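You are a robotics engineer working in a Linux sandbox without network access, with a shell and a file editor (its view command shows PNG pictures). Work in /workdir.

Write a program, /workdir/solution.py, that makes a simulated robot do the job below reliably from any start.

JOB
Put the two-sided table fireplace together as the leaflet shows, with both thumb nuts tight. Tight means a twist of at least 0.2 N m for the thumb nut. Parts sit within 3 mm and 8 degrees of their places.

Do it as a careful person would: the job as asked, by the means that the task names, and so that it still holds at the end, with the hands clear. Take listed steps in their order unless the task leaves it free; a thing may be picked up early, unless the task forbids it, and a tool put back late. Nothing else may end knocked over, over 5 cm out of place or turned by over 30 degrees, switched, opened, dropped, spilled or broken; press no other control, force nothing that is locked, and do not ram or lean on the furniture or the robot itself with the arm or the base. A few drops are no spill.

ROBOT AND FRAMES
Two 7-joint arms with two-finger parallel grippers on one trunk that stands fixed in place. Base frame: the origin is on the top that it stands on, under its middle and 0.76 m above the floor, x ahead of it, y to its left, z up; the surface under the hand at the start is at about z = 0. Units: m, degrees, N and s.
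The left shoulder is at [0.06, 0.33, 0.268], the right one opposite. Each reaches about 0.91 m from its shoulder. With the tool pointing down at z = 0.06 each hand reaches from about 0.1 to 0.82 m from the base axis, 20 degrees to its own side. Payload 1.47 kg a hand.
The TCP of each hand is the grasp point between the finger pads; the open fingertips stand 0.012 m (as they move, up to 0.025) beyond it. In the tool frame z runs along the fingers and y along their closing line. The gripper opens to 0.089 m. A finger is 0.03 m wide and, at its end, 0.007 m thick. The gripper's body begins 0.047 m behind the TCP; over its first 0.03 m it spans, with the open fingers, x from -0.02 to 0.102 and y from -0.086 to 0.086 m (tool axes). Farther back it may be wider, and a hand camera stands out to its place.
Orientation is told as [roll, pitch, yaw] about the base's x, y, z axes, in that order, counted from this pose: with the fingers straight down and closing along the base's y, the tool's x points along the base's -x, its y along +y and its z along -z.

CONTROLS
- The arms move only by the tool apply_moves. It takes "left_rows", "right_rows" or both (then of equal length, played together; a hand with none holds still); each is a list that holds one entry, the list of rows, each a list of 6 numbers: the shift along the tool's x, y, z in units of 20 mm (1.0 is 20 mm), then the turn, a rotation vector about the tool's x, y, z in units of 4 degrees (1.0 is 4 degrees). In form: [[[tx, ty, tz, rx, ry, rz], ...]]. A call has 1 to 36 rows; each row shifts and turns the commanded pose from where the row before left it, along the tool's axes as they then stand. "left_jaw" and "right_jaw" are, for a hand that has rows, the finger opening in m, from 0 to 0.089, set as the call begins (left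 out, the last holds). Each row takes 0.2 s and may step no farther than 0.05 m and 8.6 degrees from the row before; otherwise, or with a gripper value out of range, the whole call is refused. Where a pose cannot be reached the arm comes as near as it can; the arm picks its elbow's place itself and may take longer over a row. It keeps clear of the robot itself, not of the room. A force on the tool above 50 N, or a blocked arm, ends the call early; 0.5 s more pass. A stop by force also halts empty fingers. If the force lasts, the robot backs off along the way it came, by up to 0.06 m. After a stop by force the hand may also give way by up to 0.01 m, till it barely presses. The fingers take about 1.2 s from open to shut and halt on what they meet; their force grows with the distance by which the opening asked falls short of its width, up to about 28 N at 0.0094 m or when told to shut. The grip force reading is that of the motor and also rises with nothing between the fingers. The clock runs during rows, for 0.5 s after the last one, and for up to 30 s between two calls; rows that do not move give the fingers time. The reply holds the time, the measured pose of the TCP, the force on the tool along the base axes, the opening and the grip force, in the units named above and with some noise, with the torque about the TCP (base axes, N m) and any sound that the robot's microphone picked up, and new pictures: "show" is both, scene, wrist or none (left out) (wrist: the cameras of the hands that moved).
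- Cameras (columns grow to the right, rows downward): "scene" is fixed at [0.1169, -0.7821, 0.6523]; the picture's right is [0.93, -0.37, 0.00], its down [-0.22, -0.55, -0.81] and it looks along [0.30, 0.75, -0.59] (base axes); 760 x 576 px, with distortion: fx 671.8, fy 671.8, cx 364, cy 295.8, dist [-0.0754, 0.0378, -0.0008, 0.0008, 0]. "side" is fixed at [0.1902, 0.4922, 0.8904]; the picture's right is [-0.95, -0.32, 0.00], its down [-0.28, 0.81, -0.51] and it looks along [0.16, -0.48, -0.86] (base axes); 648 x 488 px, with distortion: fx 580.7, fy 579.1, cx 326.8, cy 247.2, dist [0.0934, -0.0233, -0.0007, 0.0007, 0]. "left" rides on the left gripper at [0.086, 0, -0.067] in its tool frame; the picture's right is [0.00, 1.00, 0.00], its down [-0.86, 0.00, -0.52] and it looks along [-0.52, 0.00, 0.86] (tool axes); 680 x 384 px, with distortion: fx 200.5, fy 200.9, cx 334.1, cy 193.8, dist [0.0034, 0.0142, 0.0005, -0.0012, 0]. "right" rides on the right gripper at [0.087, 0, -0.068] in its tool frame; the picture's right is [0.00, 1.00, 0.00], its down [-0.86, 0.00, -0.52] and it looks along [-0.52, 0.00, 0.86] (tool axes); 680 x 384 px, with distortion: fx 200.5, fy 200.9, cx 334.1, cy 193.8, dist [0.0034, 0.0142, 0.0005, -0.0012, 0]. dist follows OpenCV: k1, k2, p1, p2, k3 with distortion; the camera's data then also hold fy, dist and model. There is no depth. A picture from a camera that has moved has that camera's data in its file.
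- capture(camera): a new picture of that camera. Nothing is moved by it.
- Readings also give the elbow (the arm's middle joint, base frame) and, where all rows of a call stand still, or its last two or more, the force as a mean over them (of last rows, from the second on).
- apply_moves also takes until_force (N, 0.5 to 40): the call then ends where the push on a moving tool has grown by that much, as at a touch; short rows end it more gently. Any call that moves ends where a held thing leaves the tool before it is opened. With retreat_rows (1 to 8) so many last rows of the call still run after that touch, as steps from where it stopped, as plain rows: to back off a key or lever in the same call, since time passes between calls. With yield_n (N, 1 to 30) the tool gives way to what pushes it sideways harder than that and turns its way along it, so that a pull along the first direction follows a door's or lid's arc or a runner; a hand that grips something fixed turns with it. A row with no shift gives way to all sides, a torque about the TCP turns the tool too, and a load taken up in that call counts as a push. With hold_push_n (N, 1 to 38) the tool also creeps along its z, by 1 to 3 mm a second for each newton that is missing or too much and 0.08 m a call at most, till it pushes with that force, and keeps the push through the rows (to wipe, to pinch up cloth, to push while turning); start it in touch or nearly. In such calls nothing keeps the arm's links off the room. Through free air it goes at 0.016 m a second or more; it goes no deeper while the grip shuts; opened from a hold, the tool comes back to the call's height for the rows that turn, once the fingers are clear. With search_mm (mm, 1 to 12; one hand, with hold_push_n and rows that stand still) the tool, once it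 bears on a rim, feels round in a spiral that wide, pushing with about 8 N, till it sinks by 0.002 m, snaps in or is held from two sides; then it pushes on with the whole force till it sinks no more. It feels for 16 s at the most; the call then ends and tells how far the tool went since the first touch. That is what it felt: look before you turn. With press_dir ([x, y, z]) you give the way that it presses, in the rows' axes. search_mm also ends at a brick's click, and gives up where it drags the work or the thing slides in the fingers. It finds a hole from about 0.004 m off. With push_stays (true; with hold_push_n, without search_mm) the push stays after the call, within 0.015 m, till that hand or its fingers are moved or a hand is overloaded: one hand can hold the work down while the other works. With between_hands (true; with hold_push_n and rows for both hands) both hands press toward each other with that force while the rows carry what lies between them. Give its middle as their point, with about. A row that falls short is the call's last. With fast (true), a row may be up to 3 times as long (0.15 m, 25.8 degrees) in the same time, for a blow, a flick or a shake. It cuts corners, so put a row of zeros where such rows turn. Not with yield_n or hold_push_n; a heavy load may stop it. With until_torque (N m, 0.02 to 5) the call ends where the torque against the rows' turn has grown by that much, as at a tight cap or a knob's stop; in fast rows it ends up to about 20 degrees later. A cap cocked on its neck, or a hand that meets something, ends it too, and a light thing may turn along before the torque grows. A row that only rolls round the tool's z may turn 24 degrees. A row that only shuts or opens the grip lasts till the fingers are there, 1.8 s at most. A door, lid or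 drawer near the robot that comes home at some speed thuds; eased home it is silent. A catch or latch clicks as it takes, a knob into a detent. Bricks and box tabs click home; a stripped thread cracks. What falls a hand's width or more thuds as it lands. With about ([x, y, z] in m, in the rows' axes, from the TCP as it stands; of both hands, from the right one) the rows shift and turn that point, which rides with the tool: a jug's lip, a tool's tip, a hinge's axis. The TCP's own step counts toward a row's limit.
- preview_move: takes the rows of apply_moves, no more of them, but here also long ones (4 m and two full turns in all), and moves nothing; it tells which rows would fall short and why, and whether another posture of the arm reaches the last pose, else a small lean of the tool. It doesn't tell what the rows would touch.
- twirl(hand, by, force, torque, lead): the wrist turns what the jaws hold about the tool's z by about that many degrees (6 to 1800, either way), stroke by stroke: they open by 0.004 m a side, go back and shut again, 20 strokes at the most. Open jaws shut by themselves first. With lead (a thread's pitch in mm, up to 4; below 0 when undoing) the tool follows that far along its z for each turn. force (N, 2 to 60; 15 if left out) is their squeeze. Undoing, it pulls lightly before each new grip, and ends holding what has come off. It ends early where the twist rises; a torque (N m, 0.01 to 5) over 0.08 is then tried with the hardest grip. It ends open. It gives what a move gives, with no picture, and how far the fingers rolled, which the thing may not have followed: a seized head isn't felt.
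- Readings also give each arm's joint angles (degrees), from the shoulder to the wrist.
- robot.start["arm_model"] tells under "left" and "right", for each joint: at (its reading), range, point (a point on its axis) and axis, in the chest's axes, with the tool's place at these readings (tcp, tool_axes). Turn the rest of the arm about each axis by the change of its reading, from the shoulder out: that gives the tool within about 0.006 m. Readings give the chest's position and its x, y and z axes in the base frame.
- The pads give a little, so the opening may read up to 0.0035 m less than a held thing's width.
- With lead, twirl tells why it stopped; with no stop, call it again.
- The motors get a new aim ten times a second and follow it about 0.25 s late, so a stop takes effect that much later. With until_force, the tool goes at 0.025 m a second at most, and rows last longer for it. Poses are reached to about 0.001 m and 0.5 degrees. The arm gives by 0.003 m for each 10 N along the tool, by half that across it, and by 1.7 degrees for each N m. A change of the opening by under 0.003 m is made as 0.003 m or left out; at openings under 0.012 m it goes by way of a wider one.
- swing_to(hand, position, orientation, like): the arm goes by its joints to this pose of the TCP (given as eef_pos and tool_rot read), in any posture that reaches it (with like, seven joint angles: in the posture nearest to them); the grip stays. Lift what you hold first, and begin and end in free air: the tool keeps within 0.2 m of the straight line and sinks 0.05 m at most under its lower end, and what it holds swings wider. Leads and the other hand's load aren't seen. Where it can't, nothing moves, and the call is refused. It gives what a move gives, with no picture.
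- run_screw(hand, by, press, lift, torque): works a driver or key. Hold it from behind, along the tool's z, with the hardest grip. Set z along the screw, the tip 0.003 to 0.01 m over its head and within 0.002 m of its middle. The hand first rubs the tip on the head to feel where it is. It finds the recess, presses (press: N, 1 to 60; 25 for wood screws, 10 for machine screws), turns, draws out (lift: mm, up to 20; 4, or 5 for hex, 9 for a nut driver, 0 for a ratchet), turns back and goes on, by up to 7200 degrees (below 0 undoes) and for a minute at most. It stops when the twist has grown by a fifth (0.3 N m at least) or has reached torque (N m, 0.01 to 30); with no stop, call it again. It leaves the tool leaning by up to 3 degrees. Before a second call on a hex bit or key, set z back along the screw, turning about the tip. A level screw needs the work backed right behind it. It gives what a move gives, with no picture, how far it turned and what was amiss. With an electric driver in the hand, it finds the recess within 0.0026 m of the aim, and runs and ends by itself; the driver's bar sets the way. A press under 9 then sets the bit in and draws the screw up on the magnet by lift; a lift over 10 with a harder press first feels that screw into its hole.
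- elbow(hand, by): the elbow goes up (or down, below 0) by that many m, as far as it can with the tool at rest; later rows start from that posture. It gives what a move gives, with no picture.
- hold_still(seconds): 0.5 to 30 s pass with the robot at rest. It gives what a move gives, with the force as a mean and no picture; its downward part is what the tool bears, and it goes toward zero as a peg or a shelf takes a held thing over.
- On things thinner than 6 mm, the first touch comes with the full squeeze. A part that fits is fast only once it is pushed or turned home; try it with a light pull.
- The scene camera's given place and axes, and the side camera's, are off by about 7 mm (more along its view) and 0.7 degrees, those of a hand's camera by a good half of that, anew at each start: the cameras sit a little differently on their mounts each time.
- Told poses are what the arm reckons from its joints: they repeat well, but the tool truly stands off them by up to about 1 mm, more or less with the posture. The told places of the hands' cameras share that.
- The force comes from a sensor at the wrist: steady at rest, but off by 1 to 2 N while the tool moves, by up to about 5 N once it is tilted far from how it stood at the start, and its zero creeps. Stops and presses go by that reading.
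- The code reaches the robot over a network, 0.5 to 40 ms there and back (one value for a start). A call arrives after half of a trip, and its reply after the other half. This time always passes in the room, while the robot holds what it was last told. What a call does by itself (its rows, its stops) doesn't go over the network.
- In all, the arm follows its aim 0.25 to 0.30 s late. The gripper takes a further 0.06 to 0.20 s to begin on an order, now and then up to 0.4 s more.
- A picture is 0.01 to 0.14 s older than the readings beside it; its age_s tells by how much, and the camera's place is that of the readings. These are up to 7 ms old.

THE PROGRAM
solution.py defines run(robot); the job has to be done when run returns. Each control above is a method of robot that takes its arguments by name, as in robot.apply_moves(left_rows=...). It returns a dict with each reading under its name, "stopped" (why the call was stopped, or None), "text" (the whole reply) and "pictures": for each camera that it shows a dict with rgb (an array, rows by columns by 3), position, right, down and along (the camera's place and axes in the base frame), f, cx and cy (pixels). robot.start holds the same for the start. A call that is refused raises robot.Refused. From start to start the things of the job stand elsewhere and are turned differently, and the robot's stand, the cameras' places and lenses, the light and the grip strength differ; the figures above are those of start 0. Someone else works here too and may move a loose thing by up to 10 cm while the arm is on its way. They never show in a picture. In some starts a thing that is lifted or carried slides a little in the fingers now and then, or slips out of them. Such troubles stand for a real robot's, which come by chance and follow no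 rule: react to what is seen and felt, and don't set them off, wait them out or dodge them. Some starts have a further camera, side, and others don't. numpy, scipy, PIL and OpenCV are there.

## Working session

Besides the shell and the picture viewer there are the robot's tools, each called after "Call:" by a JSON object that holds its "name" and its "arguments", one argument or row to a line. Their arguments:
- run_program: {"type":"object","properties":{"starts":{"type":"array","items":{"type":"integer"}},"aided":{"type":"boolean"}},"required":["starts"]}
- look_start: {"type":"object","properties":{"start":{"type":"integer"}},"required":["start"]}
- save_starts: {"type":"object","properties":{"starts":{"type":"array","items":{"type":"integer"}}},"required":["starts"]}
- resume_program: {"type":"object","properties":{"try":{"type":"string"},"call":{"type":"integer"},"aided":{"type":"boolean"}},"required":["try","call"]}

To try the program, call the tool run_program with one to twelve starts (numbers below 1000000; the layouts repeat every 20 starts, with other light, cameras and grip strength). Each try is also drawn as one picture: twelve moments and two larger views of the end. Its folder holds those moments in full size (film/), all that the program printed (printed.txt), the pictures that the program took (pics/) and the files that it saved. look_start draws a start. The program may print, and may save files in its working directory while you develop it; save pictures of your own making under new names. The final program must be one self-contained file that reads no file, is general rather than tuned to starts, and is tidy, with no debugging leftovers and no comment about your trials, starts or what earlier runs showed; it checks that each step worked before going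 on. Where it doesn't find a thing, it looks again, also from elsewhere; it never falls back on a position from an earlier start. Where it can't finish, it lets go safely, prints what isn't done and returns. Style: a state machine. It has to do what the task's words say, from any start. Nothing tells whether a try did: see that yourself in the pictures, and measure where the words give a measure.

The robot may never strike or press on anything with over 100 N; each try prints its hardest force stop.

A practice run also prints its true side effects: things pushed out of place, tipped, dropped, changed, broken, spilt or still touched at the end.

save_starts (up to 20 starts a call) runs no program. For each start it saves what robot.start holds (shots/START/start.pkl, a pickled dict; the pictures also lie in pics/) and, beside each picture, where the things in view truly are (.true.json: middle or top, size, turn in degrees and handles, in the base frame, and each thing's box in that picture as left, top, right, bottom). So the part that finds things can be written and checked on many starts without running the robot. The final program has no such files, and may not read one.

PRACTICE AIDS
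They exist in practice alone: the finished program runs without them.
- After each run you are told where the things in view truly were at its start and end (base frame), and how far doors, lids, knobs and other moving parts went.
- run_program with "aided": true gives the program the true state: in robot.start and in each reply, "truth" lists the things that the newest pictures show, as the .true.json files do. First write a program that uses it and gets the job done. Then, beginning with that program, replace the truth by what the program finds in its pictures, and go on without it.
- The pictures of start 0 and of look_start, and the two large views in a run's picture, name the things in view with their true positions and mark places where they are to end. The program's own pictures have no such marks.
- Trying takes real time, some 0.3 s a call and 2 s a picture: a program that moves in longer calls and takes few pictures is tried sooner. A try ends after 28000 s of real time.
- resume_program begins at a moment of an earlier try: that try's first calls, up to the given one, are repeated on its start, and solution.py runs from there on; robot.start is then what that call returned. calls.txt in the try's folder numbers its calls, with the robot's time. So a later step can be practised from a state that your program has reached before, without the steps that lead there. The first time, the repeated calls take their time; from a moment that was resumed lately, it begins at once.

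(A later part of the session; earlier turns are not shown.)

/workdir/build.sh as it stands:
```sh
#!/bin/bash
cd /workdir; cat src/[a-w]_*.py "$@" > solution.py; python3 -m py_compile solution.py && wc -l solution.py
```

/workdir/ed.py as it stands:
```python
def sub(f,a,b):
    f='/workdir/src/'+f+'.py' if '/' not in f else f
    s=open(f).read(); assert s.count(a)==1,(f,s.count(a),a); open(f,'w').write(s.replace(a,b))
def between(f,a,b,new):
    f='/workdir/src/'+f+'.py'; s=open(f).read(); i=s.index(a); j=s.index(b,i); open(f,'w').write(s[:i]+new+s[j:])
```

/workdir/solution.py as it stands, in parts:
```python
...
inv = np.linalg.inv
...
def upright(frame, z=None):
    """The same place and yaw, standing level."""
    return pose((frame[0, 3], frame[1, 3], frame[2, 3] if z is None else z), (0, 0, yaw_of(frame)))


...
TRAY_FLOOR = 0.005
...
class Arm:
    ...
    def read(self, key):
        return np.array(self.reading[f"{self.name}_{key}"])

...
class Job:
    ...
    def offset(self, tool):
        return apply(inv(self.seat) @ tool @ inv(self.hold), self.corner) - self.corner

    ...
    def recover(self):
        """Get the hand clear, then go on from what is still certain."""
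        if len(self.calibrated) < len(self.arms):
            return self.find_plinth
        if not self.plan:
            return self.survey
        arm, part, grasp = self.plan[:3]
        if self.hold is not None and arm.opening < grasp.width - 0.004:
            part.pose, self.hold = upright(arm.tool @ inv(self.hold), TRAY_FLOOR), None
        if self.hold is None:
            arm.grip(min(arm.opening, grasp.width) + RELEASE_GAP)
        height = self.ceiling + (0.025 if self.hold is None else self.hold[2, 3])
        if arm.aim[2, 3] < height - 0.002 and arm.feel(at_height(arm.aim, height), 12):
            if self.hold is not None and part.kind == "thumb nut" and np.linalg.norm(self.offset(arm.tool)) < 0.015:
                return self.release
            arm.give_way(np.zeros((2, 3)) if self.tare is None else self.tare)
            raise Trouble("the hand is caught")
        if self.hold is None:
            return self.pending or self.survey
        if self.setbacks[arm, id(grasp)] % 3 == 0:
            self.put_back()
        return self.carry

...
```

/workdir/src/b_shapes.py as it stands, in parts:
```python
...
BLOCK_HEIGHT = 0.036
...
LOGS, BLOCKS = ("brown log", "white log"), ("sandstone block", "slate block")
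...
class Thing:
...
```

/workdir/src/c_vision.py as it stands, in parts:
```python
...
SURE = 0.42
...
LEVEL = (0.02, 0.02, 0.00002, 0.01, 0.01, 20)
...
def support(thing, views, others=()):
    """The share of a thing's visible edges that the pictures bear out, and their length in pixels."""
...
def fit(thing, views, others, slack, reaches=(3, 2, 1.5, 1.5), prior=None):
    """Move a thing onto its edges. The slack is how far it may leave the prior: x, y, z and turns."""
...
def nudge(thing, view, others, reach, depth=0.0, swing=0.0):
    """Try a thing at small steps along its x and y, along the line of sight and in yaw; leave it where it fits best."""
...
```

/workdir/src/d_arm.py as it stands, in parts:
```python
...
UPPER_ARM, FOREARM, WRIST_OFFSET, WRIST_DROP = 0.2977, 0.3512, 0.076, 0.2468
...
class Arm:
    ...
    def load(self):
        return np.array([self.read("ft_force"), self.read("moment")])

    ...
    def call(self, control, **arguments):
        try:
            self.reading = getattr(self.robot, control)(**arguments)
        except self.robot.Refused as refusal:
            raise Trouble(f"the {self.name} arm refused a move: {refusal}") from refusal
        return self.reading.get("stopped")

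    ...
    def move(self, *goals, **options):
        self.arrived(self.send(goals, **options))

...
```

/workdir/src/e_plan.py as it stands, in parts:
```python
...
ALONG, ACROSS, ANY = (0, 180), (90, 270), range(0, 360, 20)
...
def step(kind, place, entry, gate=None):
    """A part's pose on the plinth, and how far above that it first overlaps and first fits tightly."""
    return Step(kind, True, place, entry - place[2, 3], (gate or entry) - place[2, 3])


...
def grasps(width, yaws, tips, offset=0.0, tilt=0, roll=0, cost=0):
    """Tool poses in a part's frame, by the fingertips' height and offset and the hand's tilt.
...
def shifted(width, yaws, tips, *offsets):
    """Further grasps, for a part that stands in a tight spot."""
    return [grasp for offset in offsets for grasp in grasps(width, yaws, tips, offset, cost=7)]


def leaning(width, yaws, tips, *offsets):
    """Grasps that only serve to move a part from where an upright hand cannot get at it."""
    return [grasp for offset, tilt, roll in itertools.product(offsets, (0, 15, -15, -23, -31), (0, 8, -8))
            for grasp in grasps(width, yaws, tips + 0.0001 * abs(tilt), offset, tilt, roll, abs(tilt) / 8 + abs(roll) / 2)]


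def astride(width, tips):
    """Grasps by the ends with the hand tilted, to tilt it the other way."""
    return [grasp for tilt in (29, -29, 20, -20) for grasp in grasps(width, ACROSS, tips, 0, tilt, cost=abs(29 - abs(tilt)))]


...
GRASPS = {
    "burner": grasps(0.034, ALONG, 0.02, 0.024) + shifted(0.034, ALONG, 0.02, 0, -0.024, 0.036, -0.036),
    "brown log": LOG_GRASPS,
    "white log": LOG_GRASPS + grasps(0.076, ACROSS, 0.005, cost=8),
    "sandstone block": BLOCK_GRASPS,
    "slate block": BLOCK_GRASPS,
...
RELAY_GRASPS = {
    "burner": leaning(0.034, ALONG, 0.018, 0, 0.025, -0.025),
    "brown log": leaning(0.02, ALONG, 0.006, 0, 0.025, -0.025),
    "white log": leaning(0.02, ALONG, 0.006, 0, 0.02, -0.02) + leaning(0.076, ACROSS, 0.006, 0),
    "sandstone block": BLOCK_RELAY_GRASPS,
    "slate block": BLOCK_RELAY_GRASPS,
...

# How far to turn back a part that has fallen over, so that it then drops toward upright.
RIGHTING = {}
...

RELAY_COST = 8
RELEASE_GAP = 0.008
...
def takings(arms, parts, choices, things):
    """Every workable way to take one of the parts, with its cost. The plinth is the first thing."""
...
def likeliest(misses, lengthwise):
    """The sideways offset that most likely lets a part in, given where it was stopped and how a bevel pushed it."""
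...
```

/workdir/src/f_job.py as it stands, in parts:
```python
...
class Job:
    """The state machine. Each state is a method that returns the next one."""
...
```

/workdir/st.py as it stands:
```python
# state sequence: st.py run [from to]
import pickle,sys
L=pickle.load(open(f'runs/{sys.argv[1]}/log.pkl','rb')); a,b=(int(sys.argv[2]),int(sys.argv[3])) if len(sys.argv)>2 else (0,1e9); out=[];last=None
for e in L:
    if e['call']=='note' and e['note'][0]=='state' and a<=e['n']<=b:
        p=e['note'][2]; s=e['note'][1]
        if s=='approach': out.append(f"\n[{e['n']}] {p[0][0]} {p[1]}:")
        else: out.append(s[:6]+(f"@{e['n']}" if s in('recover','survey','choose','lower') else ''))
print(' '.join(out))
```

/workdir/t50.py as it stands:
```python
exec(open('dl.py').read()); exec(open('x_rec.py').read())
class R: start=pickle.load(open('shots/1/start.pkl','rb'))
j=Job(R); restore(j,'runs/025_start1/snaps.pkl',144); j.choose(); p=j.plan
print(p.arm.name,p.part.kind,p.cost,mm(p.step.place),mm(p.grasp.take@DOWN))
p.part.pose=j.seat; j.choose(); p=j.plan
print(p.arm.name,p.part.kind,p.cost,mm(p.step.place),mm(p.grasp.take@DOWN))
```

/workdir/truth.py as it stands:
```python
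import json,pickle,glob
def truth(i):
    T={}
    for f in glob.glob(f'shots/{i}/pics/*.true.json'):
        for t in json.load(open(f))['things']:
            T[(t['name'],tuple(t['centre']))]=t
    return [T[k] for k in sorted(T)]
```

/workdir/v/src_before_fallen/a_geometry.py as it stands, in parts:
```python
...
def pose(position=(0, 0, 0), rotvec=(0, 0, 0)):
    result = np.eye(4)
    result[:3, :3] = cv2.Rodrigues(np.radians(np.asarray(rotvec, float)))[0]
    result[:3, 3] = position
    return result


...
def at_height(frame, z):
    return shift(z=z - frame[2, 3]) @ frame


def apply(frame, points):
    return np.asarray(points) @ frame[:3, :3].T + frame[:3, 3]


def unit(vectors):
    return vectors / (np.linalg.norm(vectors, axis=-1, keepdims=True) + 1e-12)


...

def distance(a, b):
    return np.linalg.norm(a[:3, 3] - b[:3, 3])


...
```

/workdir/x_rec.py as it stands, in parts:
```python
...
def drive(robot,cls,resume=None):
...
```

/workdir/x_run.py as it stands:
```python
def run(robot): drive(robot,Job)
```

```bash
cd /workdir; python3 - <<'E'
exec(open('ed.py').read())
sub('f_job','''            part.pose, self.hold = upright(arm.tool @ inv(self.hold), TRAY_FLOOR), None
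''','''            if np.linalg.norm(self.offset(arm.tool)[:2]) < 0.008:
                return self.release
            part.pose, self.hold = upright(arm.tool @ inv(self.hold), TRAY_FLOOR), None
''')
E
./build.sh; awk 'length>120{print FILENAME":"FNR": "length}' src/*.py; python3 -m pyflakes solution.py 2>&1 | head; python3 - <<'E'
import re,collections
s=open('/workdir/solution.py').read()
names=re.findall(r'^\s*def (\w+)|^([A-Z_a-z]+) =',s,re.M)
for a,b in names:
    n=a or b
    if len(re.findall(r'\b'+n+r'\b',s))<2: print('unused',n)
E
(python3 t7.py 0 0 20 > v/o1.txt 2>&1 &) ; timeout 560 python3 t7.py 3 0 20 > v/o2.txt 2>&1; cat v/o1.txt
```

```text
1701 solution.py
src/c_vision.py:333: 127
src/d_arm.py:68: 125
src/e_plan.py:56: 123
src/e_plan.py:61: 125
src/e_plan.py:102: 121
src/f_job.py:106: 121
src/f_job.py:212: 121
src/f_job.py:337: 121
src/f_job.py:372: 123
python3.13: No module named pyflakes
0: l2 l0 r0 l8 l2 l0 l0 l0 r3 r0 r0 r0 r0 r38[R thumb t30] r0  21
1: l2 l0 r10[R white t14] l0 l2 l2 l0 l0 l0 l4 r1 r1 r0 r0 r2  7
2: l6 l0 r4 l2 l3 l0 r3 l0 l11[R sands t14] l0 r0 r0 r0 r0 r10[R thumb t14] r0  10
3: l2 l0 r1 l2 l2 l0 l0 l0 l0 r1 r1 r0 r0 r0  8
4: l4 l0 r1 l2 l2 l0 r3 l0 l11[R sands t14] l0 r0 r0 r0 r0 r10[R thumb t14] r0  10
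5: l0 l0 r1 l2 l4 l0 l0 l0 l4 r1 r1 r0 r0 r2  6
6: l0 l0 r0 l2 l2 l0 r3 l0 l11[R sands t14] l0 r0 r0 r0 r0 r0  8
7: l2 l0 r1 l2 l2 l0 l0 l0 l11[R sands t14] l0 r0 r0 r0 r0 r10[R thumb t14] r0  10
8: l0 l0 r1 l2 l2 l0 l0 l0 l0 r1 r1 r0 r0 r2  8
9: l2 l0 r1 l2 l2 l2 r3 l0 l11[R sands t14] l0 r0 r0 r0 r0 r10[R thumb t14] r0  10
10: l0 l0 r0 l2 l2 l0 r3 l0 l1 r0 r0 r0 r0 r0  8
11: l0 l0 l3 l2 l2 l0 l0 l0 l3 r1 r1 r0 r0 r2  7
12: l2 l0 r8 l2 l2 l0 l0 l0 l0 r1 r1 r0 r0 r2  8
13: l2 l0 r1 l2 l2 l2 r3 l0 l11[R sands t14] l0 r0 r0 r0 r0 r10[R thumb t14] r0  10
14: l2 l0 r0 l2 l2 l0 l0 l0 r3 r0 r1 r0 r0 r0  8
15: l0 l0 r1 l3 l4 l2 r3 l0 l11[R sands t14] l0 r0 r0 r0 r0 r10[R thumb t14] r0  11
16: l2 l0 r0 l2 l2 l0 l0 l0 l1 r0 r0 r0 r0 r2  8
17: l2 l0 r1 l2 l4 l4 r5 l0 l11[R sands t22] l0 r0 r0 r0 r0 r10[R thumb t14] r0  10
18: l2 l0 r1 l2 l2 l0 l1 l0 l0 r1 r1 r0 r0 r2  8
19: l2 l0 r1 l2 l2 l0 r3 l0 l11[R sands t14] l0 r0 r0 r0 r0 r10[R thumb t14] r0  10
```

```bash
cd /workdir && cat v/o2.txt | cut -c1-260; for p in c_vision:333 d_arm:68 e_plan:56 e_plan:61 e_plan:102 f_job:106 f_job:212 f_job:337 f_job:372; do sed -n "${p#*:}p" src/${p%:*}.py; done
```

```text
0: l0 l0 r0 l8 l2 l0 l0 l1 l0 r0 r0 r0 r0 r12[R thumb t14] r0  41
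1: l0 l0 l5 l2 l2 l0 l0 l0 l4 r1 r1 r0 r2 r6  14
2: l2 l0 r3 l2 l2 l1 l11[R slate t22] l0 l0 l0 r0 r0 r0 r10[R thumb t14] r0 r0  40
3: l2 l0 r1 l2 l4 l0 l0 l0 l0 r1 r1 r0 r0 r0  16
4: l0 l0 r4 l2 l2 l0 l3 l0 l4 r0 r0 r0 r0 r12[R thumb t30] r0  18
5: l2 l0 l5 l2 l2 l0 l0 l0 l0 r1 r1 r0 r0 r0  13
6: l9[R sands t0] l0 l0 r3 r2 l2 l0 l0 l0 l11[R sands t14] l0 r0 r0 r0 r0 r0  21
7: l9 l0 r11[R white t22] l0 l2 l2 l0 l2 l0 l4 r0 r0 r0 r10[R thumb t14] r0 r12[R thumb t30] r0  24
8: l0 l0 r8 l2 l2 l0 l0 l0 l0 r1 r1 r0 r0 r10[R thumb t14] r0  19
9: l0 l0 r11[R white t22] l0 l2 l2 l0 l11[R slate t22] l0 l0 l4 r0 r0 r0 r0 r11[R thumb t22] r0  19
10: l0 l0 r0 l2 l2 l0 l2 l0 l0 r0 r0 r0 r0 r0  16
11: l0 l0 l14[R white t14] l0 l2 l2 l0 l0 l0 l3 r1 r1 r0 r0 r0  23
12: l0 l0 r10[R white t14] l0 l2 l2 l0 l4 l0 l2 r1 r1 r0 r2 l14[R thumb t14] l0  41
13: l0 l0 r10[R white t14] l0 l2 l2 l0 l0 l4 l11[R sands t14] l0 r0 r0 r0 r0 r11[R thumb t22] r0  19
14: l9[R sands t0] l0 l0 r3 l2 l2 l0 l0 l0 l0 r0 r1 r0 r0 r2  21
15: l0 l0 r2 l7 l3 l0 l3 l1 l11[R sands t14] l0 r0 r0 r0 r0 r0  16
16: l0 l0 r0 l2 l2 l2 r10 l0 l0 r0 r0 r0 r0 r2  18
17: l0 l0 r0 l3 l2 r5 NONE(slate block [[85.9, 316.8]]) l3 l4 r0 r0 r0 r2 r11[R thumb t22] r0  17
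18: l0 l0 r1 l2 l2 l5 l0 l0 l0 r1 r1 r0 r0 r2  18
19: l2 l0 r0 l2 l2 l2 l0 l0 l4 r0 r0 r0 r0 r11[R thumb t22] r0  18
    slack = np.concatenate([(0.02, 0.02, 0.001, 0.1, 0.1, 20), [0.01] * 3, [1] * 3] + [[0.0002] * 3 + [0.04] * 3] * len(views))
        upper, fore = (np.degrees(np.arctan2(out, up) + sign * np.arccos((a * a + stretch ** 2 - b * b) / (2 * a * stretch)))
            for grasp in grasps(width, yaws, tips + 0.0001 * abs(tilt), offset, tilt, roll, abs(tilt) / 8 + abs(roll) / 2)]
    return [grasp for tilt in (29, -29, 20, -20) for grasp in grasps(width, ACROSS, tips, 0, tilt, cost=abs(29 - abs(tilt)))]
        add_righting(f"{log} on its {lie}", angle, grasps(width, ALONG, tips) + shifted(width, ALONG, tips, 0.02, -0.02),
        return [plan._replace(cost=plan.cost + 3 * self.setbacks[plan.arm] + 5 * self.setbacks[plan.arm, id(plan.grasp)])
        return seen.pose if distance(seen.pose, thing.pose) < 0.007 and support(seen, [view], others)[0] > SURE else None
        sights = [pose(-back * unit(above[:3, 0] * (1, 1, 0))) @ above for back in (0.06, 0.04, 0.02) if self.step.final]
            spot = inset + likeliest([(apply(back, at), back[:3, :3] @ push) for at, push in self.misses], not inset.any())
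```

```bash
cd /workdir && python3 - <<'E'
exec(open('ed.py').read())
sub('c_vision','''    slack = np.concatenate([(0.02, 0.02, 0.001, 0.1, 0.1, 20), [0.01] * 3, [1] * 3] + [[0.0002] * 3 + [0.04] * 3] * len(views))
''','''    mount, shake = np.repeat((0.01, 1), 3), np.repeat((0.0002, 0.04), 3)
    slack = np.concatenate([(0.02, 0.02, 0.001, 0.1, 0.1, 20), mount, *[shake] * len(views)])
''')
sub('d_arm','''        upper, fore = (np.degrees(np.arctan2(out, up) + sign * np.arccos((a * a + stretch ** 2 - b * b) / (2 * a * stretch)))
                       for sign, a, b in ((-1, UPPER_ARM, FOREARM), (1, FOREARM, UPPER_ARM)))
''','''        slope = np.degrees(np.arctan2(out, up))
        upper = slope - angle_between(UPPER_ARM, stretch, FOREARM)
        fore = slope + angle_between(FOREARM, stretch, UPPER_ARM)
''')
sub('a_geometry','''def distance(a, b):''','''def angle_between(a, b, opposite):
    """The angle between two sides of a triangle."""
    return np.degrees(np.arccos((a * a + b * b - opposite ** 2) / (2 * a * b)))


def distance(a, b):''')
sub('e_plan','''    return [grasp for offset, tilt, roll in itertools.product(offsets, (0, 15, -15, -23, -31), (0, 8, -8))
            for grasp in grasps(width, yaws, tips + 0.0001 * abs(tilt), offset, tilt, roll, abs(tilt) / 8 + abs(roll) / 2)]
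''','''    result = []
    for offset, tilt, roll in itertools.product(offsets, (0, 15, -15, -23, -31), (0, 8, -8)):
        result += grasps(width, yaws, tips + 0.0001 * abs(tilt), offset, tilt, roll, abs(tilt) / 8 + abs(roll) / 2)
    return result
''')
sub('e_plan','''    return [grasp for tilt in (29, -29, 20, -20) for grasp in grasps(width, ACROSS, tips, 0, tilt, cost=abs(29 - abs(tilt)))]
''','''    return [grasp for tilt in (29, -29, 20, -20)
            for grasp in grasps(width, ACROSS, tips, 0, tilt, cost=29 - abs(tilt))]
''')
between('e_plan','# How far to turn back a part','RELAY_COST','''
def add_rightings():
    """Enter the grasps for fallen parts; returns how far to turn each back, so that it then drops toward upright."""
    angles = {}
    for log, (lie, angle, width, tips) in itertools.product(LOGS, LOG_LIES):
        kind = f"{log} on its {lie}"
        angles[kind], GRASPS[kind] = angle, grasps(width, ALONG, tips) + shifted(width, ALONG, tips, 0.02, -0.02)
        RELAY_GRASPS[kind] = leaning(width, ALONG, tips, 0, 0.02, -0.02)
    for block, (lie, angle, width, tips) in itertools.product(BLOCKS, BLOCK_LIES):
        kind = f"{block} on its {lie}"
        angles[kind], GRASPS[kind] = angle, astride(width, tips)
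        RELAY_GRASPS[kind] = leaning(width, ACROSS, tips, 0) + leaning(BLOCK_HEIGHT, ALONG, tips, 0)
    return angles


LOG_LIES = ("side", 30, 0.018, 0.009), ("slant", 24, 0.021, 0.0075)
BLOCK_LIES = ("side", 58, 0.056, 0.018), ("end", 58, 0.04, 0.03)
RIGHTING = add_rightings()
''')
sub('f_job','''        return [plan._replace(cost=plan.cost + 3 * self.setbacks[plan.arm] + 5 * self.setbacks[plan.arm, id(plan.grasp)])
                for plan in takings(self.arms, parts, choices, things)]
''','''        count = self.setbacks
        return [plan._replace(cost=plan.cost + 3 * count[plan.arm] + 5 * count[plan.arm, id(plan.grasp)])
                for plan in takings(self.arms, parts, choices, things)]
''')
sub('f_job','''        return seen.pose if distance(seen.pose, thing.pose) < 0.007 and support(seen, [view], others)[0] > SURE else None
''','''        shown = distance(seen.pose, thing.pose) < 0.007 and support(seen, [view], others)[0] > SURE
        return seen.pose if shown else None
''')
sub('f_job','''        sights = [pose(-back * unit(above[:3, 0] * (1, 1, 0))) @ above for back in (0.06, 0.04, 0.02) if self.step.final]
''','''        backward = -unit(above[:3, 0] * (1, 1, 0))
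        sights = [pose(way * backward) @ above for way in (0.06, 0.04, 0.02) if self.step.final]
''')
sub('f_job','''            spot = inset + likeliest([(apply(back, at), back[:3, :3] @ push) for at, push in self.misses], not inset.any())
''','''            misses = [(apply(back, at), back[:3, :3] @ push) for at, push in self.misses]
            spot = inset + likeliest(misses, not inset.any())
''')
E
awk 'length>120{print FILENAME":"FNR": "length}' src/*.py; ./build.sh; python3 t7.py 0 3 5; python3 t50.py; cp -r src v/src_027; ./build.sh x_rec.py x_run.py
```

```text
1716 solution.py
3: l2 l0 r1 l2 l2 l0 l0 l0 l0 r1 r1 r0 r0 r0  8
4: l4 l0 r1 l2 l2 l0 r3 l0 l11[R sands t14] l0 r0 r0 r0 r0 r10[R thumb t14] r0  10
right white log on its side 10.196047639098982 [229.3, -85.1, 0.0, 0.0, 0.0, 90.0] [26.4, -0.0, 34.5, 23.5, -0.0, 178.5]
left white log on its side 0.21213818379470537 [229.3, -85.1, 2.0, -23.5, -23.5, 87.8] [0.0, 0.0, 33.8, 0.0, 0.0, 180.0]
1769 solution.py
```

Call:
{"name": "run_program", "arguments": {
  "starts": [40,21,23,30,31,37]
}}

```text
start 40: the program ran to its end; ended at 1564 s after 632 calls; force stops 0; side effects: none; picture: runs/027_start40/film.png
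truly, at the start (base frame, m): burner middle [0.458, 0.233, 0.035], turned -88.0 degrees; brown log middle [0.516, 0.233, 0.014], turned -92.0 degrees; white log middle [0.294, -0.213, 0.014], turned -1.0 degrees; sandstone block middle [0.26, 0.281, 0.023], turned -2.0 degrees; sandstone block middle [0.4, 0.185, 0.023], turned -1.0 degrees; slate block middle [0.26, 0.185, 0.023], turned 0.0 degrees; slate block middle [0.33, 0.281, 0.023], turned 1.0 degrees; sandstone block middle [0.4, 0.281, 0.023], turned 2.0 degrees; sandstone block middle [0.33, 0.185, 0.023], turned 3.0 degrees; glass pane middle [0.464, -0.211, 0.066], turned -1.0 degrees; glass pane middle [0.464, -0.253, 0.066], turned -1.0 degrees; fireplace hood middle [0.387, -0.349, 0.029], turned -1.0 degrees; thumb nut middle [0.29, -0.259, 0.013], turned 3.0 degrees; thumb nut middle [0.365, -0.213, 0.013], turned -73.0 degrees; fireplace plinth middle [0.42, -0.035, 0.078], turned -90.0 degrees; fireplace parts tray middle [0.39, 0.233, 0.006], turned -90.0 degrees
truly, at the end (base frame, m): burner middle [0.42, -0.035, 0.05], turned -90.0 degrees; brown log middle [0.42, -0.035, 0.059], turned 90.0 degrees; white log middle [0.42, -0.035, 0.077], turned 90.0 degrees; sandstone block middle [0.421, 0.065, 0.126], turned 90.0 degrees; sandstone block middle [0.421, 0.065, 0.054], turned 90.0 degrees; slate block middle [0.42, -0.135, 0.09], turned 90.0 degrees; slate block middle [0.42, 0.064, 0.09], turned 90.0 degrees; sandstone block middle [0.419, -0.135, 0.126], turned 90.0 degrees; sandstone block middle [0.421, -0.136, 0.054], turned -90.0 degrees; glass pane middle [0.383, -0.035, 0.081], turned -90.0 degrees; glass pane middle [0.463, -0.035, 0.081], turned -90.0 degrees; fireplace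 hood middle [0.419, -0.036, 0.168], turned -90.0 degrees; thumb nut middle [0.42, -0.135, 0.156], turned 108.0 degrees; thumb nut middle [0.42, 0.065, 0.156], turned 96.0 degrees; kettle lid middle [0.534, 0.446, 0.215], turned to -0.0 degrees (shut 0.0, open 82.0); water jug middle [0.29, 0.52, 0.105], turned 110.0 degrees
truly, parts that move: kettle lid turns from 0 (shut) to 82 (open) degrees: -0 at the start, -0 to -0 on the way, -0 at the end
approach: the brown log is not where it was seen
  [85] step 1
enter: the glass pane does not go in
  [443] step 10
start_thread: the thumb nut does not take the thread
  [601] step 13
The fireplace is put together and both nuts are tight.

start 21: the program ran to its end; ended at 1588 s after 604 calls; force stops 0; side effects: none; picture: runs/027_start21/film.png
truly, at the start (base frame, m): burner middle [0.391, 0.175, 0.035], turned -89.0 degrees; brown log middle [0.449, 0.174, 0.014], turned -93.0 degrees; white log middle [0.169, -0.232, 0.009], turned 39.0 degrees; sandstone block middle [0.194, 0.225, 0.023], turned -3.0 degrees; sandstone block middle [0.333, 0.127, 0.023], turned -2.0 degrees; slate block middle [0.194, 0.152, 0.023], turned 4.0 degrees; slate block middle [0.264, 0.205, 0.023], turned -151.0 degrees; sandstone block middle [0.334, 0.223, 0.023], turned 1.0 degrees; sandstone block middle [0.263, 0.128, 0.023], turned 2.0 degrees; glass pane middle [0.415, -0.265, 0.066], turned 0.0 degrees; glass pane middle [0.415, -0.307, 0.066], turned 0.0 degrees; fireplace hood middle [0.34, -0.405, 0.029], turned 0.0 degrees; thumb nut middle [0.258, -0.296, 0.013], turned 1.0 degrees; thumb nut middle [0.3, -0.307, 0.013], turned 175.0 degrees; kettle lid middle [0.484, 0.396, 0.215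], turned to -0.0 degrees (shut 0.0, open 82.0); leaflet middle [0.613, -0.093, 0.133], turned -89.0 degrees
truly, at the end (base frame, m): burner middle [0.37, -0.084, 0.05], turned 90.0 degrees; brown log middle [0.37, -0.085, 0.059], turned -90.0 degrees; white log middle [0.37, -0.084, 0.077], turned 90.0 degrees; sandstone block middle [0.37, 0.015, 0.126], turned -89.0 degrees; sandstone block middle [0.37, -0.185, 0.054], turned 90.0 degrees; slate block middle [0.371, -0.185, 0.09], turned 90.0 degrees; slate block middle [0.37, 0.015, 0.09], turned -90.0 degrees; sandstone block middle [0.37, -0.185, 0.126], turned 90.0 degrees; sandstone block middle [0.37, 0.015, 0.054], turned 91.0 degrees; glass pane middle [0.33, -0.084, 0.081], turned 90.0 degrees; glass pane middle [0.41, -0.084, 0.081], turned 90.0 degrees; fireplace hood middle [0.37, -0.084, 0.168], turned -90.0 degrees; thumb nut middle [0.37, 0.015, 0.156], turned 106.0 degrees; thumb nut middle [0.37, -0.185, 0.156], turned -101.0 degrees; kettle lid middle [0.484, 0.396, 0.215], turned to -0.0 degrees (shut 0.0, open 82.0); kettle middle [0.457, 0.404, 0.114], turned 165.0 degrees
truly, parts that move: kettle lid turns from 0 (shut) to 82 (open) degrees: -0 at the start, -0 to -0 on the way, -0 at the end
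grasp: the fingers do not get down to the burner
  [61] step 0
The fireplace is put together and both nuts are tight.

start 23: the program ran to its end; ended at 1234 s after 515 calls; force stops 0; side effects: none; picture: runs/027_start23/film.png
truly, at the start (base frame, m): burner middle [0.458, 0.183, 0.035], turned -88.0 degrees; brown log middle [0.516, 0.183, 0.014], turned -92.0 degrees; white log middle [0.295, -0.27, 0.014], turned 0.0 degrees; sandstone block middle [0.26, 0.231, 0.023], turned -2.0 degrees; sandstone block middle [0.4, 0.135, 0.023], turned -1.0 degrees; slate block middle [0.26, 0.135, 0.023], turned 0.0 degrees; slate block middle [0.33, 0.231, 0.023], turned 1.0 degrees; sandstone block middle [0.4, 0.231, 0.023], turned 2.0 degrees; sandstone block middle [0.329, 0.115, 0.023], turned -41.0 degrees; glass pane middle [0.465, -0.265, 0.066], turned 0.0 degrees; glass pane middle [0.465, -0.307, 0.066], turned 0.0 degrees; fireplace hood middle [0.39, -0.405, 0.029], turned 0.0 degrees; thumb nut middle [0.291, -0.329, 0.013], turned -80.0 degrees; thumb nut middle [0.357, -0.315, 0.013], turned 84.0 degrees; kettle lid middle [0.534, 0.396, 0.215], turned to -0.0 degrees (shut 0.0, open 82.0); fireplace parts tray middle [0.39, 0.183, 0.006], turned -90.0 degrees
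truly, at the end (base frame, m): burner middle [0.419, -0.085, 0.05], turned -90.0 degrees; brown log middle [0.419, -0.085, 0.059], turned -89.0 degrees; white log middle [0.419, -0.084, 0.077], turned -90.0 degrees; sandstone block middle [0.418, 0.016, 0.126], turned 90.0 degrees; sandstone block middle [0.42, -0.184, 0.054], turned 90.0 degrees; slate block middle [0.42, -0.184, 0.09], turned 90.0 degrees; slate block middle [0.417, 0.016, 0.09], turned 90.0 degrees; sandstone block middle [0.418, 0.016, 0.054], turned 90.0 degrees; sandstone block middle [0.42, -0.185, 0.126], turned 91.0 degrees; glass pane middle [0.382, -0.084, 0.081], turned 91.0 degrees; glass pane middle [0.462, -0.083, 0.081], turned 91.0 degrees; fireplace hood middle [0.419, -0.084, 0.168], turned -90.0 degrees; thumb nut middle [0.42, -0.184, 0.156], turned 33.0 degrees; thumb nut middle [0.418, 0.016, 0.156], turned -123.0 degrees; kettle lid middle [0.534, 0.396, 0.215], turned to -0.0 degrees (shut 0.0, open 82.0); water jug middle [0.29, 0.47, 0.105], turned 110.0 degrees
truly, parts that move: kettle lid turns from 0 (shut) to 82 (open) degrees: -0 at the start, -0 to -0 on the way, -0 at the end
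The fireplace is put together and both nuts are tight.

start 30: the program ran to its end; ended at 1411 s after 551 calls; force stops 0; side effects: none; picture: runs/027_start30/film.png
truly, at the start (base frame, m): burner middle [0.473, 0.329, 0.035], turned -89.0 degrees; brown log middle [0.516, 0.333, 0.014], turned -92.0 degrees; white log middle [0.295, -0.12, 0.014], turned 0.0 degrees; sandstone block middle [0.26, 0.381, 0.023], turned -2.0 degrees; sandstone block middle [0.4, 0.285, 0.023], turned -1.0 degrees; slate block middle [0.26, 0.285, 0.023], turned 0.0 degrees; slate block middle [0.33, 0.381, 0.023], turned 1.0 degrees; sandstone block middle [0.4, 0.381, 0.023], turned 2.0 degrees; sandstone block middle [0.33, 0.285, 0.023], turned 3.0 degrees; glass pane middle [0.465, -0.115, 0.066], turned 0.0 degrees; glass pane middle [0.465, -0.157, 0.066], turned 0.0 degrees; fireplace hood middle [0.39, -0.255, 0.029], turned 0.0 degrees; thumb nut middle [0.262, -0.169, 0.013], turned 90.0 degrees; thumb nut middle [0.332, -0.169, 0.013], turned 90.0 degrees; kettle lid middle [0.534, 0.546, 0.215], turned to -0.0 degrees (shut 0.0, open 82.0); kettle middle [0.507, 0.554, 0.114], turned 165.0 degrees
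truly, at the end (base frame, m): burner middle [0.42, 0.065, 0.05], turned -90.0 degrees; brown log middle [0.42, 0.065, 0.059], turned -90.0 degrees; white log middle [0.42, 0.064, 0.077], turned 90.0 degrees; sandstone block middle [0.419, 0.165, 0.126], turned 90.0 degrees; sandstone block middle [0.419, -0.035, 0.054], turned 90.0 degrees; slate block middle [0.42, 0.166, 0.09], turned 90.0 degrees; slate block middle [0.419, -0.035, 0.09], turned 90.0 degrees; sandstone block middle [0.42, -0.035, 0.126], turned 90.0 degrees; sandstone block middle [0.42, 0.165, 0.054], turned 90.0 degrees; glass pane middle [0.38, 0.066, 0.081], turned -90.0 degrees; glass pane middle [0.46, 0.066, 0.081], turned -90.0 degrees; fireplace hood middle [0.42, 0.065, 0.168], turned -90.0 degrees; thumb nut middle [0.42, -0.035, 0.156], turned -176.0 degrees; thumb nut middle [0.42, 0.165, 0.156], turned 113.0 degrees; water jug middle [0.29, 0.62, 0.105], turned 110.0 degrees; kettle lid middle [0.534, 0.546, 0.215], turned to -0.0 degrees (shut 0.0, open 82.0)
truly, parts that move: kettle lid turns from 0 (shut) to 82 (open) degrees: -0 at the start, -0 to -0 on the way, -0 at the end
approach: the brown log is not where it was seen
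  [78] step 1
The fireplace is put together and both nuts are tight.

start 31: the program ran to its end; ended at 1229 s after 535 calls; force stops 0; side effects: none; picture: runs/027_start31/film.png
truly, at the start (base frame, m): burner middle [0.45, 0.196, 0.035], turned 95.0 degrees; brown log middle [0.504, 0.174, 0.014], turned -92.0 degrees; white log middle [0.292, -0.305, 0.014], turned -1.0 degrees; sandstone block middle [0.248, 0.223, 0.023], turned -2.0 degrees; sandstone block middle [0.388, 0.126, 0.023], turned -1.0 degrees; slate block middle [0.248, 0.127, 0.023], turned 0.0 degrees; slate block middle [0.318, 0.222, 0.023], turned 1.0 degrees; sandstone block middle [0.388, 0.222, 0.023], turned 2.0 degrees; sandstone block middle [0.318, 0.126, 0.023], turned 3.0 degrees; glass pane middle [0.463, -0.304, 0.066], turned -1.0 degrees; glass pane middle [0.462, -0.346, 0.066], turned -1.0 degrees; fireplace hood middle [0.384, -0.442, 0.029], turned -1.0 degrees; thumb nut middle [0.258, -0.353, 0.013], turned 89.0 degrees; thumb nut middle [0.3, -0.343, 0.013], turned -1.0 degrees; fireplace plinth middle [0.42, -0.085, 0.078], turned -90.0 degrees; fireplace parts tray middle [0.378, 0.174, 0.006], turned -90.0 degrees
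truly, at the end (base frame, m): burner middle [0.419, -0.085, 0.05], turned 91.0 degrees; brown log middle [0.419, -0.085, 0.059], turned -89.0 degrees; white log middle [0.419, -0.084, 0.077], turned -89.0 degrees; sandstone block middle [0.418, 0.015, 0.126], turned -89.0 degrees; sandstone block middle [0.417, 0.015, 0.054], turned 91.0 degrees; slate block middle [0.42, -0.185, 0.09], turned 90.0 degrees; slate block middle [0.418, 0.015, 0.09], turned 91.0 degrees; sandstone block middle [0.42, -0.184, 0.054], turned 91.0 degrees; sandstone block middle [0.42, -0.184, 0.126], turned 91.0 degrees; glass pane middle [0.379, -0.084, 0.081], turned 91.0 degrees; glass pane middle [0.458, -0.083, 0.081], turned 91.0 degrees; fireplace hood middle [0.418, -0.084, 0.168], turned -89.0 degrees; thumb nut middle [0.417, 0.015, 0.156], turned -165.0 degrees; thumb nut middle [0.42, -0.185, 0.156], turned 105.0 degrees; kettle lid middle [0.534, 0.396, 0.215], turned to -0.0 degrees (shut 0.0, open 82.0); water jug middle [0.29, 0.47, 0.105], turned 110.0 degrees
truly, parts that move: kettle lid turns from 0 (shut) to 82 (open) degrees: -0 at the start, -0 to -0 on the way, -0 at the end
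The fireplace is put together and both nuts are tight.

start 37: the program ran to its end; ended at 1485 s after 617 calls; force stops 0; side effects: none; picture: runs/027_start37/film.png
truly, at the start (base frame, m): burner middle [0.383, 0.222, 0.035], turned -89.0 degrees; brown log middle [0.441, 0.221, 0.014], turned -93.0 degrees; white log middle [0.245, -0.22, 0.014], turned 0.0 degrees; sandstone block middle [0.186, 0.273, 0.023], turned -3.0 degrees; sandstone block middle [0.324, 0.175, 0.023], turned -2.0 degrees; slate block middle [0.184, 0.177, 0.023], turned -1.0 degrees; slate block middle [0.258, 0.286, 0.023], turned 156.0 degrees; sandstone block middle [0.326, 0.271, 0.023], turned 1.0 degrees; sandstone block middle [0.254, 0.176, 0.023], turned 2.0 degrees; glass pane middle [0.415, -0.215, 0.066], turned 0.0 degrees; glass pane middle [0.415, -0.257, 0.066], turned 0.0 degrees; fireplace hood middle [0.34, -0.355, 0.029], turned 0.0 degrees; thumb nut middle [0.212, -0.269, 0.013], turned 90.0 degrees; thumb nut middle [0.282, -0.269, 0.013], turned 90.0 degrees; kettle lid middle [0.484, 0.446, 0.215], turned to -0.0 degrees (shut 0.0, open 82.0); fireplace parts tray middle [0.315, 0.223, 0.006], turned -91.0 degrees
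truly, at the end (base frame, m): burner middle [0.368, -0.034, 0.05], turned -89.0 degrees; brown log middle [0.368, -0.034, 0.059], turned -89.0 degrees; white log middle [0.368, -0.035, 0.077], turned -89.0 degrees; sandstone block middle [0.367, 0.065, 0.126], turned 91.0 degrees; sandstone block middle [0.369, -0.135, 0.054], turned 91.0 degrees; slate block middle [0.369, -0.135, 0.09], turned -90.0 degrees; slate block middle [0.367, 0.066, 0.09], turned 91.0 degrees; sandstone block middle [0.369, -0.134, 0.126], turned 91.0 degrees; sandstone block middle [0.367, 0.066, 0.054], turned -89.0 degrees; glass pane middle [0.328, -0.035, 0.081], turned -89.0 degrees; glass pane middle [0.408, -0.033, 0.081], turned -89.0 degrees; fireplace hood middle [0.369, -0.035, 0.168], turned -89.0 degrees; thumb nut middle [0.367, 0.066, 0.156], turned -37.0 degrees; thumb nut middle [0.369, -0.134, 0.156], turned -170.0 degrees; kettle lid middle [0.484, 0.446, 0.215], turned to -0.0 degrees (shut 0.0, open 82.0); water jug middle [0.24, 0.52, 0.105], turned 110.0 degrees
truly, parts that move: kettle lid turns from 0 (shut) to 82 (open) degrees: -0 at the start, -0 to -0 on the way, -0 at the end
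start_thread: the thumb nut does not take the thread
  [583] step 13
The fireplace is put together and both nuts are tight.
```

```bash
cd /workdir; cat t40.py t37.py t41.py; python3 t40.py 027_start40 027_start21 027_start23 027_start30 027_start31 027_start37
```

```text
# per run: plinth estimate per step, largest forces seen, dabs per step
import pickle,sys,numpy as np
from collections import Counter
np.set_printoptions(precision=1,suppress=True,linewidth=200)
for run in sys.argv[1:]:
    L=pickle.load(open(f'runs/{run}/log.pkl','rb')); F=[]; D=Counter(); P={}
    for e in L:
        if e['call']=='note': continue
        if e['call']=='capture':
            if e['state']=='verify': P[e['step']]=e['things'][0][1][:2,3]*1e3
            continue
        r=e['reply']; F.append((round(max(np.linalg.norm(r['left_ft_force']),np.linalg.norm(r['right_ft_force'])),1),e['n'],e['state'],e['step']))
        if e['state'] in('enter','start_thread') and e['args'].get('until_force') in (1.5,2,6): D[e['step']]+=1
    print(run,'dabs',[D[k] for k in range(14)],'steady',sum(e['call']=='capture' and e['state']=='steady' for e in L),'maxF',sorted(F)[-2:])
    if len(sys.argv)==2: print({k:v.round(1).tolist() for k,v in P.items()})
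# rail offset (mm, +y of plinth frame) of placed panes in every capture that shows them
exec(open('dl.py').read())
for run in sys.argv[1:]:
    L,C=load(run); out=[]
    for e in C:
        T=e['T']
        if e['step'] not in (10,11) : continue
        for t in T[1:e['step']+1]:
            if t.kind=='glass pane' and support(t,[e['view']],T)[1]>150:
                s=Thing(t.kind,t.pose); o=[x for x in T if x is not t and x.kind!='hood']; nudge(s,e['view'],o,(.003,.007)); fit(s,[e['view']],o,LEVEL)
                d=(inv(T[0].pose)@s.pose)[:3,3]*1e3; m=support(s,[e['view']],o)[0]
                if m>.45: out.append(f"{e['n']}{e['state'][0]}:{d[1]:.1f}({m:.2f})")
    print(run,*out[:12])
exec(open('dl.py').read())
for run in sys.argv[1:]:
    L,C=load(run); out=[]
    for e in C:
        if e['state']=='steady':
            T=e['T']; t=T[e['step']]; s=Thing(t.kind,t.pose); o=[x for x in T if x is not t]; v=e['view']
            nudge(s,v,o,.004); fit(s,[v],o,LEVEL); out.append(f"{e['step']}:{(inv(v.tool)@s.pose)[1,3]*1e3:.1f}/{(inv(T[0].pose)@s.pose)[1,3]*1e3:.1f}/{(inv(T[0].pose)@v.tool)[1,3]*1e3:.1f}({support(s,[v],o)[0]:.2f})")
    print(run,*out)
027_start40 dabs [1, 1, 1, 1, 1, 1, 1, 1, 2, 2, 13, 1, 1, 5] steady 3 maxF [(np.float64(3.6), 218, 'lower', 4), (np.float64(17.2), 615, 'start_thread', 13)]
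027_start21 dabs [1, 1, 1, 1, 2, 1, 1, 3, 4, 1, 1, 1, 3, 2] steady 3 maxF [(np.float64(3.6), 501, 'carry', 11), (np.float64(8.1), 547, 'start_thread', 12)]
027_start23 dabs [2, 1, 1, 3, 1, 2, 1, 1, 1, 1, 1, 1, 1, 2] steady 3 maxF [(np.float64(3.3), 421, 'carry', 11), (np.float64(9.8), 498, 'start_thread', 13)]
027_start30 dabs [1, 1, 1, 3, 2, 2, 1, 3, 1, 1, 5, 1, 2, 1] steady 2 maxF [(np.float64(4.5), 466, 'enter', 11), (np.float64(15.3), 498, 'start_thread', 12)]
027_start31 dabs [1, 1, 1, 2, 2, 2, 9, 2, 1, 3, 1, 1, 1, 3] steady 2 maxF [(np.float64(3.7), 440, 'align', 11), (np.float64(3.8), 447, 'enter', 11)]
027_start37 dabs [1, 1, 1, 1, 2, 4, 3, 1, 1, 2, 2, 1, 1, 5] steady 4 maxF [(np.float64(4.0), 478, 'align', 11), (np.float64(15.1), 597, 'start_thread', 13)]
```

```bash
cd /workdir && python3 t41.py 027_start40 027_start23 027_start21 027_start37; python3 t37.py 027_start40 027_start23; python3 st.py 027_start23 330 515; ls runs/027_start23 runs/027_start23/film
```

```text
027_start40 10:0.2/40.4/40.5(0.74) 11:2.3/-36.1/-39.1(0.65) 11:0.3/-39.5/-40.1(0.70)
027_start23 10:0.2/40.3/40.1(0.83) 11:-0.5/-40.0/-39.8(0.19) 11:0.5/-39.9/-40.6(0.71)
027_start21 10:0.3/40.3/39.8(0.84) 11:-5.3/-45.5/-40.2(0.79) 11:0.4/-39.6/-40.0(0.70)
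027_start37 10:-1.1/40.1/40.7(0.72) 11:-0.2/-40.5/-39.8(0.32) 11:-1.9/-42.6/-40.3(0.52) 11:0.4/-39.7/-39.9(0.74)
027_start40 383s:40.4(0.74) 387v:40.3(0.64) 390a:38.9(0.82) 394a:39.0(0.96) 402a:39.7(0.94) 406a:40.0(0.89) 447a:45.8(0.92) 451a:45.8(0.86) 467s:45.8(0.79) 467s:-36.0(0.64) 475s:45.9(0.80) 475s:-39.5(0.70)
027_start23 358s:40.3(0.83) 362v:40.4(0.85) 365a:39.6(0.82) 369a:39.7(0.75) 377a:39.9(0.96) 381a:40.3(0.87) 397s:46.4(0.71) 397s:-33.8(0.65) 405s:46.3(0.73) 405s:-39.9(0.71) 409v:46.3(0.91) 409v:-39.9(0.81)
grasp carry align enter level_ lower@352 releas steady verify choose@362 
[362] r glass pane: grasp carry align enter level_ lower@387 releas steady verify choose@409 
[409] r hood: grasp carry align enter lower@431 releas verify choose@437 
[437] r thumb nut: grasp carry align start_ releas tighte verify choose@473 
[473] r thumb nut: grasp carry align start_ releas tighte verify choose@513 finish report
runs/027_start23:
calls.txt
film
film.png
log.pkl
pics
printed.txt
snaps.pkl
solution.py

runs/027_start23/film:
00_0s.png
01_36s.png
02_133s.png
03_173s.png
04_217s.png
05_274s.png
06_361s.png
07_450s.png
08_564s.png
09_699s.png
10_956s.png
11_1234s.png
```

```bash
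cd /workdir; python3 -c "
import pickle;print(sorted(pickle.load(open('/workdir/runs/027_start23/snaps.pkl','rb'))))"; cat > x_rock.py <<'E'
class Rocker(Job):
    def steady(self):
        arm,part,grasp=self.plan[:3]
        tool=at_height(part.pose@grasp.hold,arm.aim[2,3]); side=part.pose[:3,1]*np.sign(part.pose[0,1]); out=[]
        def look(tag):
            v=arm.look(); s=Thing(part.kind,part.pose); o=[x for x in self.scenery if x is not part]
            nudge(s,v,o,(.003,.007)); fit(s,[v],o,LEVEL); out.append(f"{tag}:{(s.pose-part.pose)[:3,3]@side*1e3:.1f}({support(s,[v],o)[0]:.1f})")
        for gap in (0.003,0.024): arm.move(arm.aim,jaw=grasp.width+gap,still=10)
        look('rel')
        for d in PUSHES:
            if d==0: arm.call('hold_still',seconds=30); look('wait'); continue
            c=(arm.opening-0.0064)/2; goal=pose(side*np.sign(d)*(c+abs(d)/1000))@tool
            arm.move(goal,step=0.001); got=(arm.tool-tool)[:3,3]@side; arm.move(tool,step=0.001,still=3)
            look(f"{np.sign(d)*(abs(got)-c)*1e3:.1f}")
        print(*out); return self.verify
    def choose(self):
        if len(self.placed)>=STOP: self.plan=None; return self.finish
        return Job.choose(self)
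def run(robot): drive(robot,Rocker,resume=RESUME)
E
cat > x_cfg.py <<'E'
PUSHES=[7,-2,-3,3,-3,0,4,-4,5,-5,6,-6,-7,2,3,-3,3,0]
STOP=10
RESUME=('027_start23',326)
E
```

```text
[38, 73, 102, 133, 171, 202, 235, 265, 295, 325, 362, 409, 437, 473, 513]
```

```bash
cd /workdir && sed -i "s/,326)/,325)/" x_cfg.py && ./build.sh x_rec.py x_cfg.py x_rock.py && sed -n 324,326p runs/027_start23/calls.txt
```

```text
1790 solution.py
324 609.7 s hold_still
325 609.7 s capture
326 610.5 s apply_moves
```

Call:
{"name": "resume_program", "arguments": {
  "try": "027_start23",
  "call": 325
}}

```text
start 23: the program ran to its end; ended at 889 s after 112 calls; force stops 0; side effects: none; picture: runs/028_start23/film.png
truly, at the start (base frame, m): burner middle [0.458, 0.183, 0.035], turned -88.0 degrees; brown log middle [0.516, 0.183, 0.014], turned -92.0 degrees; white log middle [0.295, -0.27, 0.014], turned 0.0 degrees; sandstone block middle [0.26, 0.231, 0.023], turned -2.0 degrees; sandstone block middle [0.4, 0.135, 0.023], turned -1.0 degrees; slate block middle [0.26, 0.135, 0.023], turned 0.0 degrees; slate block middle [0.33, 0.231, 0.023], turned 1.0 degrees; sandstone block middle [0.4, 0.231, 0.023], turned 2.0 degrees; sandstone block middle [0.329, 0.115, 0.023], turned -41.0 degrees; glass pane middle [0.465, -0.265, 0.066], turned 0.0 degrees; glass pane middle [0.465, -0.307, 0.066], turned 0.0 degrees; fireplace hood middle [0.39, -0.405, 0.029], turned 0.0 degrees; thumb nut middle [0.291, -0.329, 0.013], turned -80.0 degrees; thumb nut middle [0.357, -0.315, 0.013], turned 84.0 degrees; kettle lid middle [0.534, 0.396, 0.215], turned to -0.0 degrees (shut 0.0, open 82.0); fireplace parts tray middle [0.39, 0.183, 0.006], turned -90.0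 degrees
truly, at the end (base frame, m): burner middle [0.42, -0.085, 0.05], turned -90.0 degrees; brown log middle [0.42, -0.086, 0.059], turned -90.0 degrees; white log middle [0.42, -0.085, 0.077], turned -90.0 degrees; sandstone block middle [0.42, 0.016, 0.126], turned 90.0 degrees; sandstone block middle [0.42, -0.184, 0.054], turned 90.0 degrees; slate block middle [0.42, -0.185, 0.09], turned 90.0 degrees; slate block middle [0.42, 0.015, 0.09], turned 90.0 degrees; sandstone block middle [0.42, 0.015, 0.054], turned 89.0 degrees; sandstone block middle [0.42, -0.185, 0.126], turned 90.0 degrees; glass pane middle [0.465, -0.265, 0.066], turned 0.0 degrees; glass pane middle [0.462, -0.085, 0.081], turned 90.0 degrees; fireplace hood middle [0.39, -0.405, 0.029], turned 0.0 degrees; thumb nut middle [0.291, -0.329, 0.013], turned -80.0 degrees; thumb nut middle [0.357, -0.315, 0.013], turned 84.0 degrees; kettle lid middle [0.534, 0.396, 0.215], turned to -0.0 degrees (shut 0.0, open 82.0); water jug middle [0.29, 0.47, 0.105], turned 110.0 degrees
truly, parts that move: kettle lid turns from 0 (shut) to 82 (open) degrees: -0 at the start, -0 to -0 on the way, -0 at the end
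rel:-5.3(0.6) 6.3:6.5(0.8) -2.1:-3.4(0.8) -2.6:-3.3(0.8) 2.9:6.3(0.8) -3.0:-5.4(0.7) wait:-5.4(0.7) 4.0:4.4(0.9) -4.1:-5.2(0.6) 5.1:6.3(0.8) -5.1:-5.3(0.7) 6.2:6.4(0.9) -5.4:-5.3(0.6) -5.4:-5.4(0.6) 2.2:4.3(0.9) 2.8:4.3(0.9) -3.7:-5.5(0.7) 3.5:3.7(0.9) wait:3.7(0.9)
Not done: place the glass pane, place the hood, place the thumb nut, place the thumb nut
```

```bash
cd /workdir
python3 -c "
import pickle;print(sorted(pickle.load(open('/workdir/runs/027_start30/snaps.pkl','rb'))))"; python3 st.py 027_start30 340 450
```

```text
[38, 71, 93, 123, 155, 193, 228, 261, 293, 331, 361, 398, 445, 473, 513, 549]
carry align enter lower@354 releas verify choose@361 
[361] r glass pane: grasp carry align enter level_ lower@388 releas steady verify choose@398 
[398] r glass pane: grasp carry align enter level_ lower@435 releas steady verify choose@445 
[445] r hood:
```

```bash
cd /workdir && cat > x_cfg.py <<'E'
PUSHES=[1,-1,2,-2,2.5,-2.5,3,-3,0,4,-4,7,-1,-2,-2.5,-7,1,2,0]
STOP=10
RESUME=('027_start30',361)
E
./build.sh x_rec.py x_cfg.py x_rock.py
```

```text
1790 solution.py
```

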